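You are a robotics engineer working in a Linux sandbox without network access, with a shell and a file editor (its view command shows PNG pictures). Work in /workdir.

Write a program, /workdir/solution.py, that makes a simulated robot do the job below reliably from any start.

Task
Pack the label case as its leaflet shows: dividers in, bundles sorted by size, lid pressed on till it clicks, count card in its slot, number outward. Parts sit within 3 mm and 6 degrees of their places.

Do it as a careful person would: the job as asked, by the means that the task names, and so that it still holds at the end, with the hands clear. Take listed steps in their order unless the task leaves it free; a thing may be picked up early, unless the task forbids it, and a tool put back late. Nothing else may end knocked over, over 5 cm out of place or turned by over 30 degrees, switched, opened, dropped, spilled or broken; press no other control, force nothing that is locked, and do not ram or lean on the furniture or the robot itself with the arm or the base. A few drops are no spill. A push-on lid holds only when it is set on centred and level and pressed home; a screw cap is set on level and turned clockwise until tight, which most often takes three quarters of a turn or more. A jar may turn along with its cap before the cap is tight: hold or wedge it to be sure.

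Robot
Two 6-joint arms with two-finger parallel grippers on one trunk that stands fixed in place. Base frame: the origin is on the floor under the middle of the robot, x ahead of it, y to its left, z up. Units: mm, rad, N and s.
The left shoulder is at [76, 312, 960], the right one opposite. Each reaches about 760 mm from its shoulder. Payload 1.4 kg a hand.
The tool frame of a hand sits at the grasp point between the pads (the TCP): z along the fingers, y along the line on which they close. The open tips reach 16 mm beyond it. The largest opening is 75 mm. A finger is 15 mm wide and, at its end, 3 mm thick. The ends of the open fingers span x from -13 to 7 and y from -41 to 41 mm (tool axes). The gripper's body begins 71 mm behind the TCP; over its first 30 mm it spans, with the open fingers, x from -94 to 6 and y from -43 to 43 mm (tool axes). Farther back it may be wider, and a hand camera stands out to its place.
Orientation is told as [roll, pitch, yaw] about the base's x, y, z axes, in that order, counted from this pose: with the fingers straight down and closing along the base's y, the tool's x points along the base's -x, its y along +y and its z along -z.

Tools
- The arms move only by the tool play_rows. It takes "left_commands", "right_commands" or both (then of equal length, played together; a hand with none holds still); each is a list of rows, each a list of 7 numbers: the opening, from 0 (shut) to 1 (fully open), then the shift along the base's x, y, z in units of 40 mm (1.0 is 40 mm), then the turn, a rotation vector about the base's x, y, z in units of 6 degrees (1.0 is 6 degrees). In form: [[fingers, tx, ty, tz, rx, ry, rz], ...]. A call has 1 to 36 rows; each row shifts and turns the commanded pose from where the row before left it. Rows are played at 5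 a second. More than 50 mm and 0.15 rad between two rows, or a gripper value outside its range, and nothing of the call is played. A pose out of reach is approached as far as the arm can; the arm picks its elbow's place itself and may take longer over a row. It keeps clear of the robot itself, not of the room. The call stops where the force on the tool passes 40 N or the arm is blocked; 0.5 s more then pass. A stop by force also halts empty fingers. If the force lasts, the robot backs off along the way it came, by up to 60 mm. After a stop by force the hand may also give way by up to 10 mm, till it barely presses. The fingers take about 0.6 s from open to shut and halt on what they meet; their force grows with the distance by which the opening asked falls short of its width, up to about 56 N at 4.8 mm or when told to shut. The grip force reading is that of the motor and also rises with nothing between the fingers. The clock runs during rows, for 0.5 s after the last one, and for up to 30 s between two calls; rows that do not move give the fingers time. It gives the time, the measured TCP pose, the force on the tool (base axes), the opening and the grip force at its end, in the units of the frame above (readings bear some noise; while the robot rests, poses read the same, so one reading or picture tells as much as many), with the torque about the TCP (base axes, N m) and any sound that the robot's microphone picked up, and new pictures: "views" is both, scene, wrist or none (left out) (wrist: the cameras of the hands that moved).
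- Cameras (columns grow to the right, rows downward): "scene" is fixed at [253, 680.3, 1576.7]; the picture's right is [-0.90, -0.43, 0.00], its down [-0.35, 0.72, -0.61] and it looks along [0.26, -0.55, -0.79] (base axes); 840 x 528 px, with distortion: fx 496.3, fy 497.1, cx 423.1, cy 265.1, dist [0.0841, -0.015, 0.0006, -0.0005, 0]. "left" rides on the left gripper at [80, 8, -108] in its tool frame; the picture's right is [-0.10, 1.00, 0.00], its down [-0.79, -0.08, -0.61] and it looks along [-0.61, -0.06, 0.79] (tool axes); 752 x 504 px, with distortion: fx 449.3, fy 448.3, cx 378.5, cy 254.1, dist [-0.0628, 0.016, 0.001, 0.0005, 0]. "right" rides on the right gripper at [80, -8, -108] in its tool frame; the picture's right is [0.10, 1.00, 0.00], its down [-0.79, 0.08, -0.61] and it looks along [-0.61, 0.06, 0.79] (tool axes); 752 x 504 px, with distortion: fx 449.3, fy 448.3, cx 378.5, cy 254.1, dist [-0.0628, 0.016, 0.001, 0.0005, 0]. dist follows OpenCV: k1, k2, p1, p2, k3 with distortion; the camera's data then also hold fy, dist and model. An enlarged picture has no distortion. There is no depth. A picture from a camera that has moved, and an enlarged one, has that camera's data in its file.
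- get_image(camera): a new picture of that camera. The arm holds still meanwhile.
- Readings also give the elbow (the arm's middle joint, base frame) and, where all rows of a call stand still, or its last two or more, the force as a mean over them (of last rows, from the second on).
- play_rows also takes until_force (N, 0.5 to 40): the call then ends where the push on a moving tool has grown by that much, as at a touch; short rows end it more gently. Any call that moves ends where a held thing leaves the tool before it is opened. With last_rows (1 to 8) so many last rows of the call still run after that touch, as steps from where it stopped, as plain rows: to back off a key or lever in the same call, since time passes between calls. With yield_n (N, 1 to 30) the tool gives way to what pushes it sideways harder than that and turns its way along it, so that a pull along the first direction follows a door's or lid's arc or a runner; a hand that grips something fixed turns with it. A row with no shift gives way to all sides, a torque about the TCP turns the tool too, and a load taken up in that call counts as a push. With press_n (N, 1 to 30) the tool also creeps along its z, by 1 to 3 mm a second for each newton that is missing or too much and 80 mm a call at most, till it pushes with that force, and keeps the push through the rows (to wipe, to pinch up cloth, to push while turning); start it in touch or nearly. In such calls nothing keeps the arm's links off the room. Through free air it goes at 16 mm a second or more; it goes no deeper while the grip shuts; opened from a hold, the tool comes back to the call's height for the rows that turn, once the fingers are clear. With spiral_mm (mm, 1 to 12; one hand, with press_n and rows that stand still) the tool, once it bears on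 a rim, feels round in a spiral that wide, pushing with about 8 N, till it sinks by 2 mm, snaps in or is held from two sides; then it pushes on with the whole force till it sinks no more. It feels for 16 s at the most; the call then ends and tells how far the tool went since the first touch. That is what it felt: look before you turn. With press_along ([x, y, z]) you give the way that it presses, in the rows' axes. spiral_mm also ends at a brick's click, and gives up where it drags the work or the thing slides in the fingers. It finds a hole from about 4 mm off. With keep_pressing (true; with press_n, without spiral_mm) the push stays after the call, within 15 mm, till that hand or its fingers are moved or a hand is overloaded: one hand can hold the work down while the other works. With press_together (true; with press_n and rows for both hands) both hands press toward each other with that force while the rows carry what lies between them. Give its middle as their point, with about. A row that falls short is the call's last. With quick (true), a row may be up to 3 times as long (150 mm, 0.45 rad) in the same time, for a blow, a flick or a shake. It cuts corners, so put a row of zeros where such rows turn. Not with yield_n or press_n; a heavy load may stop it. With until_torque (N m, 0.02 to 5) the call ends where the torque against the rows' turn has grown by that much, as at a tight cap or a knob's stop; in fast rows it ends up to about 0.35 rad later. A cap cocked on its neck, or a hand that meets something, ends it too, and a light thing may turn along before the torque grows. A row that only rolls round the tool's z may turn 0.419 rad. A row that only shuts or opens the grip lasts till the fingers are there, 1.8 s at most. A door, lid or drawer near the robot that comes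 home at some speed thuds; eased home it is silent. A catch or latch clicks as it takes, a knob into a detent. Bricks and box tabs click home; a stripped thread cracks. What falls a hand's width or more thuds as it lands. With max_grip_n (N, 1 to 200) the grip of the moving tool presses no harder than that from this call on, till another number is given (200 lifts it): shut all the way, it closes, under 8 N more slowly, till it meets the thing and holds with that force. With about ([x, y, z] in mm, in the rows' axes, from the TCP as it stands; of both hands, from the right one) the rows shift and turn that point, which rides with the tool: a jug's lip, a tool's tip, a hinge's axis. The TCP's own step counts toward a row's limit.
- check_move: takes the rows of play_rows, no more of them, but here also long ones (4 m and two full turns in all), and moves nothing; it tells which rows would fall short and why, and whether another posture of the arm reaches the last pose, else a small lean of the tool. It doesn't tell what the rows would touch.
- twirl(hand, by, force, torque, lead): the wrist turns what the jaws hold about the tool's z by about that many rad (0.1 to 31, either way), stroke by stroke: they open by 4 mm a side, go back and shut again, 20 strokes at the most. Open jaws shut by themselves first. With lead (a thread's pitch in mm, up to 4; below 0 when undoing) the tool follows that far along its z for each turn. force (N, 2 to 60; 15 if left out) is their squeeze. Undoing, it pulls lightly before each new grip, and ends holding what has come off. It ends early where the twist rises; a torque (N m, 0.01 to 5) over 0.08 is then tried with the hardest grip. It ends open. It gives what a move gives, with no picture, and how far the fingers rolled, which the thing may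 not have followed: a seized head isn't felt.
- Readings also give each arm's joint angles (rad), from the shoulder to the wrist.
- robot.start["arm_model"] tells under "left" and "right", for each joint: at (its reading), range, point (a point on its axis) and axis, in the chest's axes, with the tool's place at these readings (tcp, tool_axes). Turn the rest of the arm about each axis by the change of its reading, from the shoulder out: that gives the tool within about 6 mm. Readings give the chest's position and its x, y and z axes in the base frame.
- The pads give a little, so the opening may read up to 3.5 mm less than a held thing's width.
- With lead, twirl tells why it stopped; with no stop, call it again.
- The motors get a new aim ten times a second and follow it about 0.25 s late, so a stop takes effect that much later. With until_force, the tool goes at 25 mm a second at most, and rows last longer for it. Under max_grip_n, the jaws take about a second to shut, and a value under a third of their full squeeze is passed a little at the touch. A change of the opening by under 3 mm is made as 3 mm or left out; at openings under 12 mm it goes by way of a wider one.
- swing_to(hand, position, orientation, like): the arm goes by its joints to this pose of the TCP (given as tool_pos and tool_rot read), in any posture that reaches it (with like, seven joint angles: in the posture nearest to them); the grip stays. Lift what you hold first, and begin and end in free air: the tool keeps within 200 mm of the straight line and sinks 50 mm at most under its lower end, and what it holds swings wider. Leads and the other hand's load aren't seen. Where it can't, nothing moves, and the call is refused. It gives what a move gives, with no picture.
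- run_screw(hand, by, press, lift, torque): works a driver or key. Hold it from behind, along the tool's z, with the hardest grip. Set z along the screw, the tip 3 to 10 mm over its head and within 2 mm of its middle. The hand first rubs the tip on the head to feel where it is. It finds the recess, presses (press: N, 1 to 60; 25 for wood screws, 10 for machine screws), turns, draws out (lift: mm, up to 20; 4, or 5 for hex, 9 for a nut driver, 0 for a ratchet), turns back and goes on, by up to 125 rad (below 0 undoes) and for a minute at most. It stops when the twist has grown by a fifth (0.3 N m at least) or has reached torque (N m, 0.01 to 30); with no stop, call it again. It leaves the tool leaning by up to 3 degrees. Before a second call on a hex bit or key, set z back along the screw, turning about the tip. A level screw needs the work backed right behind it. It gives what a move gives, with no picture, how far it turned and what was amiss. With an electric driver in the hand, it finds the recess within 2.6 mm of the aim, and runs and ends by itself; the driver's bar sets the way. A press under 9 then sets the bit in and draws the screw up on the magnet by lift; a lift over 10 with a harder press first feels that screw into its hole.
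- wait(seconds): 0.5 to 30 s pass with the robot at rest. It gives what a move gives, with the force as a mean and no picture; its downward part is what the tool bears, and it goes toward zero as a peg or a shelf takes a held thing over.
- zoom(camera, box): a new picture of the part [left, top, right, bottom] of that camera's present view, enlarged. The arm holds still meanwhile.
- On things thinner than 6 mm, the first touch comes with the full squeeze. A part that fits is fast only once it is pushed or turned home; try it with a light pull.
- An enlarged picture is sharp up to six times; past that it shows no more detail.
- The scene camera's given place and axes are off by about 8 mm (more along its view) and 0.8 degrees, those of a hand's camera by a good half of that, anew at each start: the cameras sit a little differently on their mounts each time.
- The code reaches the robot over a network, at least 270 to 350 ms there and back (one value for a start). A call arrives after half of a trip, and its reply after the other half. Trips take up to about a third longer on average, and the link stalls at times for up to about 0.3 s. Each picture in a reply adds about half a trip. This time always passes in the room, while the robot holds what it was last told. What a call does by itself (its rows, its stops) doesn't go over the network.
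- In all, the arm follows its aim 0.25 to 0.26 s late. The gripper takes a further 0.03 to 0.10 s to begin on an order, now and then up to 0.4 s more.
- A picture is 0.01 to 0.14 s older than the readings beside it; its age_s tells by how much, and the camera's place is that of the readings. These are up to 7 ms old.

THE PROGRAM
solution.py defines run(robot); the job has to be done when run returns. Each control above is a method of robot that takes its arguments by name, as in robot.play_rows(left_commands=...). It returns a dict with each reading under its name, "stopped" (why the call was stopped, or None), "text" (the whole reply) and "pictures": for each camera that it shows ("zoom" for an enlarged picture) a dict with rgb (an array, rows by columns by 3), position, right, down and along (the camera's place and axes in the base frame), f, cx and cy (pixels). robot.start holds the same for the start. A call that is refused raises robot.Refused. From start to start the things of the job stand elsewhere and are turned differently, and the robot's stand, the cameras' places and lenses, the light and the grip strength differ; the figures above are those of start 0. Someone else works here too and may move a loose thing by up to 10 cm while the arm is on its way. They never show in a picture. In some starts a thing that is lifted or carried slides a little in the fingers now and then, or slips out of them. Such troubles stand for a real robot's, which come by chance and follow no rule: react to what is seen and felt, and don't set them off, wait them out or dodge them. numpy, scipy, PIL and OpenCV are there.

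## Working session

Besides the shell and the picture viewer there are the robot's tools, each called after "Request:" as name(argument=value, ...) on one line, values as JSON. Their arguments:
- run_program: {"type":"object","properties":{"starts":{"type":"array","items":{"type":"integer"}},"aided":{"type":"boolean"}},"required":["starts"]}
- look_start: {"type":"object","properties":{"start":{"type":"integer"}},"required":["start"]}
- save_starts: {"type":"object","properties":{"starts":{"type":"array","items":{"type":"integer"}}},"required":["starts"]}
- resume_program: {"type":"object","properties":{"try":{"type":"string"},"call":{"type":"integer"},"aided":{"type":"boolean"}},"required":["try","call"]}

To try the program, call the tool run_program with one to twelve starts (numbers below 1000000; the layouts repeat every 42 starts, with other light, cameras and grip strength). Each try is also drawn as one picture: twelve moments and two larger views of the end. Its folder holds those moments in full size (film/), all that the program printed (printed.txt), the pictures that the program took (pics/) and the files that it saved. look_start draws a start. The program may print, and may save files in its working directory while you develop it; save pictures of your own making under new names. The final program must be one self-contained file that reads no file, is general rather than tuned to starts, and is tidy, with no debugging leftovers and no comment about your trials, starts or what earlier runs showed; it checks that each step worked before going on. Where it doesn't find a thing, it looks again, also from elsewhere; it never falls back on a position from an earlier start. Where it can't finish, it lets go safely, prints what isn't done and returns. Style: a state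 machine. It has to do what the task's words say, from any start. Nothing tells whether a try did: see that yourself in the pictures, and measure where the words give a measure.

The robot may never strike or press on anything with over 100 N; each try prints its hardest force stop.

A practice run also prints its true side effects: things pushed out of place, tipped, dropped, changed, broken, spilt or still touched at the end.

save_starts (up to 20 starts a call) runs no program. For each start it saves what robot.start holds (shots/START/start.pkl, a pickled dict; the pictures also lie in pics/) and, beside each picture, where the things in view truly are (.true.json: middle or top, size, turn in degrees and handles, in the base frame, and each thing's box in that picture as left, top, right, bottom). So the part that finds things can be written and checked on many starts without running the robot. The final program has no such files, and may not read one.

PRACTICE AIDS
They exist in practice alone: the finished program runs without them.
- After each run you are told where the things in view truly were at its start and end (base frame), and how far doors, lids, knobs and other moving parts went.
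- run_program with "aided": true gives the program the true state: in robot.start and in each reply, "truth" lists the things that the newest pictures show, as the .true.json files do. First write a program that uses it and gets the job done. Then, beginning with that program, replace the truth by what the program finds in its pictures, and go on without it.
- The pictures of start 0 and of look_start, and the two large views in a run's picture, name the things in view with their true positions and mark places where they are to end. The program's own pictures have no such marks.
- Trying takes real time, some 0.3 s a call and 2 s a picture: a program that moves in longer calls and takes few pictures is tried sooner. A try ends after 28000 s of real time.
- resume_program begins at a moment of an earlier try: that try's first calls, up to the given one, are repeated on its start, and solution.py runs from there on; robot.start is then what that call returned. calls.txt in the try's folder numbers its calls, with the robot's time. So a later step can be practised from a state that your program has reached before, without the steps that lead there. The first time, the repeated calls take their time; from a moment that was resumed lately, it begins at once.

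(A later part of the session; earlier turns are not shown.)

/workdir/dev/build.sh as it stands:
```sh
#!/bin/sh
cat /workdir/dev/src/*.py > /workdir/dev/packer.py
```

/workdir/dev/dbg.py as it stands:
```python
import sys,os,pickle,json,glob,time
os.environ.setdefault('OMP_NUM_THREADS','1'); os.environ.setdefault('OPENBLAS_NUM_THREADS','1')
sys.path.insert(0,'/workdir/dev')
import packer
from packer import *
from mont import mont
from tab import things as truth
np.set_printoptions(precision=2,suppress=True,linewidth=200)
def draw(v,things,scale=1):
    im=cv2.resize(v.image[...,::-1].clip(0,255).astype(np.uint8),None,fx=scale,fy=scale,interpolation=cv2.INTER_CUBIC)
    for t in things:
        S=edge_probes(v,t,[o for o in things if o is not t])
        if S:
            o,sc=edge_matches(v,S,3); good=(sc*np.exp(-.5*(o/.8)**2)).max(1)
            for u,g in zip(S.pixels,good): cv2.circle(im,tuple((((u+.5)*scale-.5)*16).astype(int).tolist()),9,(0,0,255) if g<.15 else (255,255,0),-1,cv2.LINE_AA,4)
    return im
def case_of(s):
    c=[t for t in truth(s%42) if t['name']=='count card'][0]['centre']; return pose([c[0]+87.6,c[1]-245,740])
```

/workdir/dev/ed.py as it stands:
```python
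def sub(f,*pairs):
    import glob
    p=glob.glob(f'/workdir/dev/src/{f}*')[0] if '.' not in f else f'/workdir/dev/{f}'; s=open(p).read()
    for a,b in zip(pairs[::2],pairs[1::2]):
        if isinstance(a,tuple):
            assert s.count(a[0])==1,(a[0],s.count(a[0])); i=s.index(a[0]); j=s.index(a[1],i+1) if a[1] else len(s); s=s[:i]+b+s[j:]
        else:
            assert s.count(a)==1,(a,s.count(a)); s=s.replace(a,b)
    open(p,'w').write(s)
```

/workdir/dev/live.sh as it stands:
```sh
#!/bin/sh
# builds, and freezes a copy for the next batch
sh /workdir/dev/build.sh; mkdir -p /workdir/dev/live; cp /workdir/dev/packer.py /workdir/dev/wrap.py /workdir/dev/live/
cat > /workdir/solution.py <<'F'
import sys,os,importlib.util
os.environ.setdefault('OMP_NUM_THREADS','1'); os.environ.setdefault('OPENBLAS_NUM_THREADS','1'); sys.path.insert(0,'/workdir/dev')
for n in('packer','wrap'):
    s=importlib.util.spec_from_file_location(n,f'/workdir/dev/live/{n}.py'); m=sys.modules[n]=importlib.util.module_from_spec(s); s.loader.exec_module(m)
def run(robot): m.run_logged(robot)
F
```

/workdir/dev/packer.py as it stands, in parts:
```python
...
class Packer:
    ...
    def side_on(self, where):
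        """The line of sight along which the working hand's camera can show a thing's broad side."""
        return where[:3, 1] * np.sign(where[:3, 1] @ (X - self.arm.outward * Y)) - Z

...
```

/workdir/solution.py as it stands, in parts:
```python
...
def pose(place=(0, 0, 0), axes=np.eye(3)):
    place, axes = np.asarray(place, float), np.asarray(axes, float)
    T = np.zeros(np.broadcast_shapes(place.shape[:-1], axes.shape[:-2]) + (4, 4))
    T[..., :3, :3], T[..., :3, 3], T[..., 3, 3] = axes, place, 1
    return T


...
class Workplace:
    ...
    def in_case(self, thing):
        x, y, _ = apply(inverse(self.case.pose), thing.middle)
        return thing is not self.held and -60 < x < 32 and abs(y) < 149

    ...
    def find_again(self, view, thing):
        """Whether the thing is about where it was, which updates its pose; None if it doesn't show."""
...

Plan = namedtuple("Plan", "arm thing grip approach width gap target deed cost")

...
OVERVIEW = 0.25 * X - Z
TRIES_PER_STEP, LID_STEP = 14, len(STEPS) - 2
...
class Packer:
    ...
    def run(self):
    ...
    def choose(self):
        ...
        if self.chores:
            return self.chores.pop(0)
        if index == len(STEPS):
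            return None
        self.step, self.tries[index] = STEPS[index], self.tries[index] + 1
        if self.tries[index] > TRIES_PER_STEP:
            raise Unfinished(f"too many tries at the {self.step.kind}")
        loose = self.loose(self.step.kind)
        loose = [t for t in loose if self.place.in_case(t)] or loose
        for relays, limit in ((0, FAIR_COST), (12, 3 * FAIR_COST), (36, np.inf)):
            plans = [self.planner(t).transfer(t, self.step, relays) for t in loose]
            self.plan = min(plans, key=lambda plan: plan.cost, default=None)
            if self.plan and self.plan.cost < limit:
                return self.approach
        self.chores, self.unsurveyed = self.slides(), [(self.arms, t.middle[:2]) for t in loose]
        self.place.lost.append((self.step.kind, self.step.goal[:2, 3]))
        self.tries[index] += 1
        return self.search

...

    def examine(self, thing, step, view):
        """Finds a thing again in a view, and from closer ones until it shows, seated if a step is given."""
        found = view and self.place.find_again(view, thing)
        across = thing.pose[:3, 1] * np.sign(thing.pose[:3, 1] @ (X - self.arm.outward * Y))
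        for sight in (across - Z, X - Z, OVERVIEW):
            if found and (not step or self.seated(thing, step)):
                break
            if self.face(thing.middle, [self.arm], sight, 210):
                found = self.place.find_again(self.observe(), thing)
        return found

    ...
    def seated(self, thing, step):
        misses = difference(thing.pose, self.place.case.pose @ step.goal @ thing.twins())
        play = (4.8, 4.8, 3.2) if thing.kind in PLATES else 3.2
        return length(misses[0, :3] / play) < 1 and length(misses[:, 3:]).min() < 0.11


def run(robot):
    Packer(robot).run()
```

```bash
cd /workdir/dev; cat > /tmp/e.py <<'E'
from ed import *
sub('60','"arm thing grip approach width gap target deed cost")','"arm thing grip approach width gap target deed cost", defaults=[None] * 9)')
sub('70',
'''        loose = [t for t in loose if self.place.in_case(t)] or loose
''','''        loose = [t for t in loose if self.place.in_case(t)] or loose
        for thing in loose:
            if index != LID_STEP and self.seated(thing, self.step):
                self.plan = Plan(thing=thing, deed="pack")
                return self.verify
''',
('    def examine(','            if found and (not step'),
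'''    def examine(self, thing, step, view):
        """Finds a thing again in a view, and from closer ones until it shows, seated if a step is given.

        Only from its side does a divider show whether both its ends are down.
        """
        found, side, aslant = view and self.place.find_again(view, thing), self.side_on(thing.pose), 0.5 * thing.pose[:3, 0]
        from_side = thing.kind == "divider" and not thing.packed
        for sight in (side, side + aslant, side - aslant) if from_side else (side, X - Z, OVERVIEW):
''')
sub('swing.txt',('    allow=P.allow_for_swing','    P.run()'),"    choose2.__name__,grasp2.__name__='choose','grasp'; P.choose,P.grasp=choose2,grasp2\n")
E
PYTHONPATH=. python /tmp/e.py; cat wrap.py; sh live.sh && cat swing.txt >> ../solution.py
```

```text
"""Development wrapper: logs states, calls and snapshots."""
from dbg import *
import contextlib,traceback,warnings
warnings.filterwarnings('ignore','Gimbal')
KIND={'divider':'divider','count card':'card','case lid':'lid','l label bundle':'red','spare label bundle':'purple','label case':'case',**{k+' label bundle':k for k in SIZES}}
class Proxy:
    def __init__(s,r): s.r=r; s.start=r.start; s.Refused=r.Refused; s.n=0; s.pics={'left':0,'right':0,'scene':0,'zoom':0}; s.truth=None; s.last=None
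    def __getattr__(s,name):
        if name.startswith('__') or name=='r': raise AttributeError(name)
        def f(**kw):
            o=getattr(s.r,name)(**kw); s.n+=1
            for c in o.get('pictures',{}): s.pics[c]+=1; s.last=(c,s.pics[c],{k:v for k,v in o['pictures'][c].items() if k!='rgb'}); s.truth=o.get('truth')
            if name=='play_rows':
                h='left' if 'left_commands' in kw else 'right'; rows=np.array(kw[h+'_commands'])
                extra={k:v for k,v in o.items() if not k.startswith(('left','right','chest')) and k not in('text','stopped','clock','truth','pictures')}
                print(f"   #{s.n} t{o['clock']} {h[0]} n{len(rows)} g{rows[0,0]*75:.0f} d",rows[:,1:4].sum(0)*40,'w',o[h+'_grip_width'],o[h+'_grasp_force'],'F',o[h+'_force'],{k:v for k,v in kw.items() if 'comm' not in k} or '',('STOP '+o['stopped']) if o['stopped'] else '',('EXTRA '+str(extra)) if extra else '')
            return o
        return f
def rv(T): return np.degrees(Rotation.from_matrix(T[:3,:3]).as_euler('xyz'))
def snap(place,arm):
    a=copy.copy(arm); a.robot=None; a.reply=None; return pickle.dumps((place,a))
def run_logged(robot,main=None):
    px=Proxy(robot); log=[]; W=None
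    if 'truth' in robot.start:
        c=[t for t in robot.start['truth'] if t['name']=='green work board']
        if c: W=np.array(c[0]['centre'])+[92.6,0,0]
        c=[t for t in robot.start['truth'] if t['name']=='count card']
        if c: W=np.array(c[0]['centre'])+[87.6,-245,-20]
    P=Packer(px); obs=Workplace.observe; t0=time.time()
    def observe(self,arm):
        b=snap(self,arm); v=obs(self,arm); log.append(dict(state=b,pic=px.last,truth=px.truth,W=W,call=px.n,st=cur[0]))
        line=f'  L{len(log)-1} #{px.n} tool {arm.tool[:3,3]} lag {arm.lag[2]:.1f} case {self.case.middle[:2]} {rv(self.case.pose)[2]:.2f} '+' '.join(notes); notes.clear()
        if self.held and P.plan: d=difference(self.held.pose,P.target()); e=difference(self.in_hand,inverse(P.plan.grip)); line+=f' off {d[:3]} {np.degrees(d[3:])} slide {e[:3]} {np.degrees(e[4]):.1f}'+err(self.held)
        print(line); return v
    def err(t):
        if W is None or not px.truth: return ''
        c=[t.middle-(np.array(u['centre'])-W-(12*Z if t.kind=='lid' else 0)) for u in px.truth if KIND.get(u['name'])==t.kind]
        return f' ERR {min(c,key=length).round(1)}' if c else ''
    notes=[]; cur=['']; fc=packer.fit_camera; ft=packer.fit_thing; fa=Workplace.find_again; ts=Workplace.take_stock; lastfit=[None]
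    def fit_camera_(v,l,*a): f=fc(v,l,*a); notes.append(f'{l.kind[0]}{f.share:.2f}/{f.count}'); return f
    fr=Workplace.fit_resting
    def fr_(*a): f=lastfit[0]=fr(*a); return f
    Workplace.fit_resting=fr_
    def fit_thing_(v,k,*a):
        f=ft(v,k,*a)
        if sys._getframe(1).f_code.co_name=='find_held': notes.append(f'h{f.share:.2f}/{f.count}')
        return f
    def find_again_(self,v,t):
        p=t.pose; r=fa(self,v,t); d=difference(t.pose,p)
        if sys._getframe(1).f_code.co_name!='take_stock' or r is False: print(f'  again {t.kind} {r} {lastfit[0].share:.2f}/{lastfit[0].count} at',t.middle,rv(t.pose).round(),'moved',d[:3],np.degrees(d[3:]).round(1),err(t))
        return r
    def take_stock_(self,v,*a):
        old=list(self.things); t=time.process_time(); ts(self,v,*a)
        for t_ in self.things:
            if t_ not in old: print('  new',t_.kind,t_.middle,rv(t_.pose).round(),t_.print_seen,err(t_))
    if hasattr(Workplace,'add_fallen_lid'):
        afl=Workplace.add_fallen_lid
        def afl_(self,vs):
            n=len(self.things); afl(self,vs)
            print('  FALLEN',len(vs),*[f'{t.middle} {rv(t.pose).round()} {err(t)}' for t in self.things[n:]])
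        Workplace.add_fallen_lid=afl_
    packer.fit_camera=fit_camera_; packer.fit_thing=fit_thing_; Workplace.observe=observe; Workplace.find_again=find_again_; Workplace.take_stock=take_stock_
    def wrap(name):
        f=getattr(P,name)
        def g():
            cur[0]=name; print(f'== {name} #{px.n} real {time.time()-t0:.0f} cpu {time.process_time():.0f}',flush=True); r=f()
            if r and r.__name__=='approach':
                p=P.plan; print(f'PLAN step {P.packed.index(None) if None in P.packed else -1} {p.thing.kind} at',p.thing.middle.round(),p.arm.side,'w',p.width,'gap',p.gap,p.deed,'cost %.2f'%p.cost,'grip',rv(p.grip@FINGERS_DOWN).round(),'skew %.0f'%np.degrees(length(difference(p.grip,p.approach)[3:])),'target',p.target[:3,3].round(),rv(p.target).round())
            return r
        g.__name__=name; setattr(P,name,g)
    import inspect,re
    src=inspect.getsource(Packer); 
    for n in re.findall(r'def (\w+)\(self\)',src[src.index('# States.'):src.index('# Actions')]): wrap(n)
    with open('out.txt','w') as f, contextlib.redirect_stdout(f):
        try: (main or Packer.run)(P)
        except Exception: traceback.print_exc(file=f)
    pickle.dump(log,open('log.pkl','wb')); print(open('out.txt').read().splitlines()[-1][:200],P.tries)
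```

Request:
run_program(starts=[94,97,131,138,100,103], aided=true)

```text
start 94: the program ran to its end; ended at 289 s after 151 calls; force stops 0; side effects: none; picture: runs/040_start94/film.png
truly, at the start (base frame, mm): divider middle [550.0, 195.0, 753.0], turned 0.0 degrees; divider middle [495.0, 195.0, 753.0], turned 0.0 degrees; xxl label bundle middle [293.0, 218.0, 752.0], turned 129.0 degrees; xxxl label bundle middle [360.0, 139.0, 752.0], turned -125.0 degrees; xl label bundle middle [259.0, 33.0, 749.0], turned -84.0 degrees; xxxl label bundle middle [302.0, -15.0, 752.0], turned -95.0 degrees; xxxl label bundle middle [322.0, -142.0, 752.0], turned -158.0 degrees; xxl label bundle middle [297.0, -263.0, 752.0], turned -106.0 degrees; xl label bundle middle [306.0, -320.0, 752.0], turned -9.0 degrees; xxxl label bundle middle [405.0, -285.0, 752.0], turned -85.0 degrees; xxl label bundle middle [494.0, -316.0, 752.0], turned 78.0 degrees; count card middle [440.0, 195.0, 760.0], turned -90.0 degrees; case lid middle [400.0, -50.0, 764.0], turned -90.0 degrees; l label bundle middle [308.0, -85.0, 752.0], turned -94.0 degrees; green work board middle [435.0, -50.0, 740.0], turned -90.0 degrees; label case middle [513.0, -50.0, 748.0], turned -90.0 degrees
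truly, at the end (base frame, mm): divider middle [528.0, 26.0, 757.0], turned 90.0 degrees; divider middle [527.0, -71.0, 757.0], turned 91.0 degrees; xxxl label bundle middle [322.0, -142.0, 752.0], turned -158.0 degrees; xxl label bundle middle [297.0, -263.0, 752.0], turned -106.0 degrees; xl label bundle middle [306.0, -320.0, 752.0], turned -9.0 degrees; xxxl label bundle middle [405.0, -285.0, 752.0], turned -85.0 degrees; xxl label bundle middle [494.0, -316.0, 752.0], turned 78.0 degrees; count card middle [440.0, 195.0, 760.0], turned -90.0 degrees; case lid middle [415.0, -106.0, 764.0], turned -89.0 degrees; small square tray middle [370.0, -540.0, 741.0], turned -90.0 degrees; spare label bundle middle [335.0, -428.0, 742.0], turned -84.0 degrees; thread reel middle [415.0, -430.0, 757.0], turned 90.0 degrees; folded yellow t-shirt middle [575.0, -500.0, 761.0], turned -89.0 degrees; folded yellow t-shirt middle [585.0, -496.0, 740.0], turned -91.0 degrees
Not done: xl, xl, xxl, xxl, xxl, xxxl, xxxl, xxxl, xxxl, lid, card [2, 2, 0, 0, 0, 0, 0, 0, 0, 0, 0, 0, 0]

start 97: the program ran to its end; ended at 272 s after 132 calls; force stops 0; side effects: none; picture: runs/040_start97/film.png
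truly, at the start (base frame, mm): divider middle [550.0, 245.0, 753.0], turned 0.0 degrees; divider middle [495.0, 245.0, 753.0], turned 0.0 degrees; xxl label bundle middle [381.0, 211.0, 752.0], turned 22.0 degrees; xxxl label bundle middle [278.0, 163.0, 752.0], turned -33.0 degrees; xl label bundle middle [258.0, 89.0, 749.0], turned 82.0 degrees; xxxl label bundle middle [302.0, 35.0, 752.0], turned -95.0 degrees; xxxl label bundle middle [302.0, -105.0, 752.0], turned -83.0 degrees; xxl label bundle middle [279.0, -192.0, 752.0], turned -23.0 degrees; xl label bundle middle [328.0, -301.0, 752.0], turned 158.0 degrees; xxxl label bundle middle [420.0, -229.0, 752.0], turned 103.0 degrees; xxl label bundle middle [459.0, -294.0, 752.0], turned 20.0 degrees; count card middle [440.0, 245.0, 760.0], turned -90.0 degrees; case lid middle [400.0, 0.0, 764.0], turned -90.0 degrees; l label bundle middle [308.0, -35.0, 752.0], turned -94.0 degrees; green work board middle [435.0, 0.0, 740.0], turned -90.0 degrees; label case middle [513.0, 0.0, 748.0], turned -90.0 degrees
truly, at the end (base frame, mm): divider middle [528.0, 77.0, 757.0], turned -90.0 degrees; divider middle [527.0, -20.0, 757.0], turned 90.0 degrees; xxl label bundle middle [381.0, 211.0, 752.0], turned 22.0 degrees; xxxl label bundle middle [302.0, 35.0, 752.0], turned -95.0 degrees; xxxl label bundle middle [302.0, -105.0, 752.0], turned -83.0 degrees; xxl label bundle middle [279.0, -192.0, 752.0], turned -23.0 degrees; xl label bundle middle [328.0, -301.0, 752.0], turned 158.0 degrees; xxxl label bundle middle [420.0, -229.0, 752.0], turned 103.0 degrees; xxl label bundle middle [459.0, -294.0, 752.0], turned 20.0 degrees; count card middle [440.0, 245.0, 760.0], turned -90.0 degrees; case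 lid middle [400.0, 0.0, 764.0], turned -90.0 degrees; small square tray middle [370.0, -490.0, 741.0], turned -90.0 degrees; spare label bundle middle [335.0, -378.0, 742.0], turned -84.0 degrees; thread reel middle [415.0, -380.0, 757.0], turned 90.0 degrees; square mast middle [547.0, 660.0, 840.0], turned -90.0 degrees; folded yellow t-shirt middle [575.0, -449.0, 761.0], turned -89.0 degrees
Not done: xl, xl, xxl, xxl, xxl, xxxl, xxxl, xxxl, xxxl, lid, card [2, 2, 0, 0, 0, 0, 0, 0, 0, 0, 0, 0, 0]

start 131: the program ran to its end; ended at 313 s after 165 calls; force stops 0; side effects: none; picture: runs/040_start131/film.png
truly, at the start (base frame, mm): divider middle [700.0, 345.0, 753.0], turned 0.0 degrees; divider middle [645.0, 345.0, 753.0], turned 0.0 degrees; xxl label bundle middle [446.0, 384.0, 752.0], turned -52.0 degrees; xxxl label bundle middle [442.0, 262.0, 752.0], turned 94.0 degrees; xl label bundle middle [458.0, 205.0, 752.0], turned -85.0 degrees; xxxl label bundle middle [444.0, 142.0, 752.0], turned -177.0 degrees; xxxl label bundle middle [452.0, -5.0, 752.0], turned -83.0 degrees; xxl label bundle middle [428.0, -92.0, 752.0], turned 102.0 degrees; xl label bundle middle [480.0, -206.0, 752.0], turned -122.0 degrees; xxxl label bundle middle [510.0, -119.0, 752.0], turned 119.0 degrees; xxl label bundle middle [643.0, -141.0, 752.0], turned 92.0 degrees; count card middle [590.0, 345.0, 760.0], turned -90.0 degrees; case lid middle [550.0, 100.0, 764.0], turned -90.0 degrees; l label bundle middle [458.0, 65.0, 752.0], turned -94.0 degrees; small square tray middle [520.0, -390.0, 741.0], turned -90.0 degrees; spare label bundle middle [485.0, -278.0, 742.0], turned -84.0 degrees
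truly, at the end (base frame, mm): divider middle [652.0, 195.0, 757.0], turned -90.0 degrees; divider middle [654.0, 98.0, 757.0], turned -89.0 degrees; xxl label bundle middle [446.0, 384.0, 752.0], turned -52.0 degrees; xxxl label bundle middle [442.0, 262.0, 752.0], turned 94.0 degrees; xl label bundle middle [458.0, 205.0, 752.0], turned -85.0 degrees; xxxl label bundle middle [444.0, 142.0, 752.0], turned -177.0 degrees; xxxl label bundle middle [452.0, -5.0, 752.0], turned -83.0 degrees; xxl label bundle middle [428.0, -92.0, 752.0], turned 102.0 degrees; xl label bundle middle [480.0, -206.0, 752.0], turned -122.0 degrees; xxxl label bundle middle [510.0, -119.0, 752.0], turned 120.0 degrees; xxl label bundle middle [643.0, -141.0, 752.0], turned 92.0 degrees; count card middle [590.0, 345.0, 760.0], turned -90.0 degrees; case lid middle [550.0, 100.0, 764.0], turned -90.0 degrees; small square tray middle [520.0, -390.0, 741.0], turned -90.0 degrees; spare label bundle middle [485.0, -278.0, 742.0], turned -84.0 degrees; thread reel middle [565.0, -280.0, 757.0], turned 90.0 degrees
Not done: xl, xl, xxl, xxl, xxl, xxxl, xxxl, xxxl, xxxl, lid, card [3, 3, 0, 0, 0, 0, 0, 0, 0, 0, 0, 0, 0]

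start 138: the program ran to its end; ended at 327 s after 155 calls; force stops 0; side effects: none; picture: runs/040_start138/film.png
truly, at the start (base frame, mm): divider middle [700.0, 295.0, 753.0], turned 0.0 degrees; divider middle [645.0, 295.0, 753.0], turned 0.0 degrees; xxl label bundle middle [438.0, 330.0, 752.0], turned -44.0 degrees; xxxl label bundle middle [482.0, 222.0, 752.0], turned -77.0 degrees; xl label bundle middle [422.0, 157.0, 752.0], turned 127.0 degrees; xxxl label bundle middle [452.0, 85.0, 752.0], turned -95.0 degrees; xxxl label bundle middle [414.0, -54.0, 751.0], turned -68.0 degrees; xxl label bundle middle [395.0, -106.0, 744.0], turned -26.0 degrees; xl label bundle middle [434.0, -182.0, 752.0], turned -118.0 degrees; xxxl label bundle middle [536.0, -208.0, 752.0], turned 2.0 degrees; xxl label bundle middle [626.0, -183.0, 752.0], turned 146.0 degrees; count card middle [590.0, 295.0, 760.0], turned -90.0 degrees; case lid middle [558.0, 97.0, 764.0], turned 92.0 degrees; spare label bundle middle [485.0, -328.0, 742.0], turned -84.0 degrees; small square tray middle [520.0, -440.0, 741.0], turned -90.0 degrees; thread reel middle [565.0, -330.0, 757.0], turned 90.0 degrees
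truly, at the end (base frame, mm): divider middle [614.0, 186.0, 757.0], turned -90.0 degrees; divider middle [614.0, 90.0, 757.0], turned -90.0 degrees; xxl label bundle middle [434.0, 330.0, 752.0], turned -44.0 degrees; xxxl label bundle middle [479.0, 222.0, 752.0], turned -76.0 degrees; xl label bundle middle [419.0, 157.0, 752.0], turned 127.0 degrees; xxxl label bundle middle [449.0, 85.0, 752.0], turned -95.0 degrees; xxxl label bundle middle [412.0, -54.0, 750.0], turned -68.0 degrees; xxl label bundle middle [395.0, -106.0, 744.0], turned -26.0 degrees; xl label bundle middle [433.0, -182.0, 752.0], turned -118.0 degrees; xxxl label bundle middle [536.0, -207.0, 752.0], turned 2.0 degrees; xxl label bundle middle [625.0, -182.0, 752.0], turned 147.0 degrees; count card middle [586.0, 296.0, 760.0], turned -90.0 degrees; case lid middle [518.0, 23.0, 764.0], turned 91.0 degrees; small square tray middle [520.0, -440.0, 741.0], turned -90.0 degrees; spare label bundle middle [485.0, -328.0, 742.0], turned -84.0 degrees; thread reel middle [565.0, -330.0, 757.0], turned 90.0 degrees
Not done: xl, xl, xxl, xxl, xxl, xxxl, xxxl, xxxl, xxxl, lid, card, putting the case back [3, 2, 0, 0, 0, 0, 0, 0, 0, 0, 0, 0, 0]

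start 100: the program ran to its end; ended at 268 s after 134 calls; force stops 0; side effects: none; picture: runs/040_start100/film.png
truly, at the start (base frame, mm): divider middle [550.0, 145.0, 753.0], turned 0.0 degrees; divider middle [495.0, 145.0, 753.0], turned 0.0 degrees; xxl label bundle middle [341.0, 166.0, 752.0], turned -53.0 degrees; xxxl label bundle middle [309.0, 89.0, 752.0], turned 106.0 degrees; xl label bundle middle [295.0, 27.0, 752.0], turned -7.0 degrees; xxxl label bundle middle [302.0, -65.0, 752.0], turned -95.0 degrees; xxxl label bundle middle [321.0, -238.0, 752.0], turned -60.0 degrees; xxl label bundle middle [295.0, -308.0, 752.0], turned -57.0 degrees; xl label bundle middle [304.0, -377.0, 752.0], turned 150.0 degrees; xxxl label bundle middle [405.0, -335.0, 752.0], turned -85.0 degrees; xxl label bundle middle [463.0, -381.0, 752.0], turned 157.0 degrees; count card middle [440.0, 145.0, 760.0], turned -90.0 degrees; case lid middle [400.0, -100.0, 764.0], turned -90.0 degrees; l label bundle middle [308.0, -135.0, 752.0], turned -94.0 degrees; green work board middle [435.0, -100.0, 740.0], turned -90.0 degrees; spare label bundle middle [335.0, -478.0, 742.0], turned -84.0 degrees
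truly, at the end (base frame, mm): divider middle [527.0, -25.0, 757.0], turned 90.0 degrees; divider middle [527.0, -122.0, 757.0], turned -90.0 degrees; xxl label bundle middle [341.0, 166.0, 752.0], turned -53.0 degrees; xxxl label bundle middle [309.0, 89.0, 752.0], turned 106.0 degrees; xxxl label bundle middle [321.0, -238.0, 752.0], turned -60.0 degrees; xxl label bundle middle [295.0, -308.0, 752.0], turned -57.0 degrees; xl label bundle middle [304.0, -377.0, 752.0], turned 150.0 degrees; xxxl label bundle middle [405.0, -335.0, 752.0], turned -85.0 degrees; xxl label bundle middle [463.0, -381.0, 752.0], turned 157.0 degrees; count card middle [440.0, 145.0, 760.0], turned -90.0 degrees; case lid middle [400.0, -100.0, 764.0], turned -90.0 degrees; spare label bundle middle [335.0, -478.0, 742.0], turned -84.0 degrees; thread reel middle [415.0, -480.0, 757.0], turned 90.0 degrees; small square tray middle [370.0, -590.0, 741.0], turned -90.0 degrees; square mast middle [547.0, 560.0, 840.0], turned -90.0 degrees; folded yellow t-shirt middle [575.0, -550.0, 761.0], turned -89.0 degrees
Not done: xl, xl, xxl, xxl, xxl, xxxl, xxxl, xxxl, xxxl, lid, card [2, 2, 0, 0, 0, 0, 0, 0, 0, 0, 0, 0, 0]

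start 103: the program ran to its end; ended at 300 s after 142 calls; force stops 0; side effects: none; picture: runs/040_start103/film.png
truly, at the start (base frame, mm): divider middle [600.0, 145.0, 753.0], turned 0.0 degrees; divider middle [545.0, 145.0, 753.0], turned 0.0 degrees; xxl label bundle middle [404.0, 163.0, 752.0], turned -157.0 degrees; xxxl label bundle middle [369.0, 64.0, 752.0], turned 46.0 degrees; xl label bundle middle [312.0, -4.0, 750.0], turned 135.0 degrees; xxxl label bundle middle [352.0, -65.0, 752.0], turned -95.0 degrees; xxxl label bundle middle [359.0, -225.0, 752.0], turned 61.0 degrees; xxl label bundle middle [340.0, -286.0, 752.0], turned -49.0 degrees; xl label bundle middle [427.0, -403.0, 752.0], turned 18.0 degrees; xxxl label bundle middle [444.0, -331.0, 752.0], turned -174.0 degrees; xxl label bundle middle [581.0, -334.0, 752.0], turned 109.0 degrees; count card middle [490.0, 145.0, 760.0], turned -90.0 degrees; case lid middle [450.0, -100.0, 764.0], turned -90.0 degrees; l label bundle middle [358.0, -135.0, 752.0], turned -94.0 degrees; green work board middle [485.0, -100.0, 740.0], turned -90.0 degrees; label case middle [563.0, -100.0, 748.0], turned -90.0 degrees
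truly, at the end (base frame, mm): divider middle [524.0, 16.0, 757.0], turned 92.0 degrees; divider middle [527.0, -80.0, 757.0], turned 91.0 degrees; xxl label bundle middle [404.0, 163.0, 752.0], turned -157.0 degrees; xxxl label bundle middle [369.0, 64.0, 752.0], turned 46.0 degrees; xxxl label bundle middle [352.0, -65.0, 752.0], turned -95.0 degrees; xxxl label bundle middle [357.0, -226.0, 752.0], turned 57.0 degrees; xxl label bundle middle [340.0, -286.0, 752.0], turned -49.0 degrees; xl label bundle middle [427.0, -403.0, 752.0], turned 18.0 degrees; xxxl label bundle middle [444.0, -331.0, 752.0], turned -174.0 degrees; xxl label bundle middle [581.0, -334.0, 752.0], turned 109.0 degrees; count card middle [490.0, 145.0, 760.0], turned -90.0 degrees; case lid middle [415.0, -137.0, 764.0], turned -90.0 degrees; spare label bundle middle [385.0, -478.0, 742.0], turned -84.0 degrees; small square tray middle [420.0, -590.0, 741.0], turned -90.0 degrees; thread reel middle [465.0, -480.0, 757.0], turned 90.0 degrees; square mast middle [597.0, 560.0, 840.0], turned -90.0 degrees
Not done: xl, xl, xxl, xxl, xxl, xxxl, xxxl, xxxl, xxxl, lid, card, putting the case back [2, 2, 0, 0, 0, 0, 0, 0, 0, 0, 0, 0, 0]
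```

```bash
cd /workdir/dev; sh live.sh
```

```text
(no output)
```

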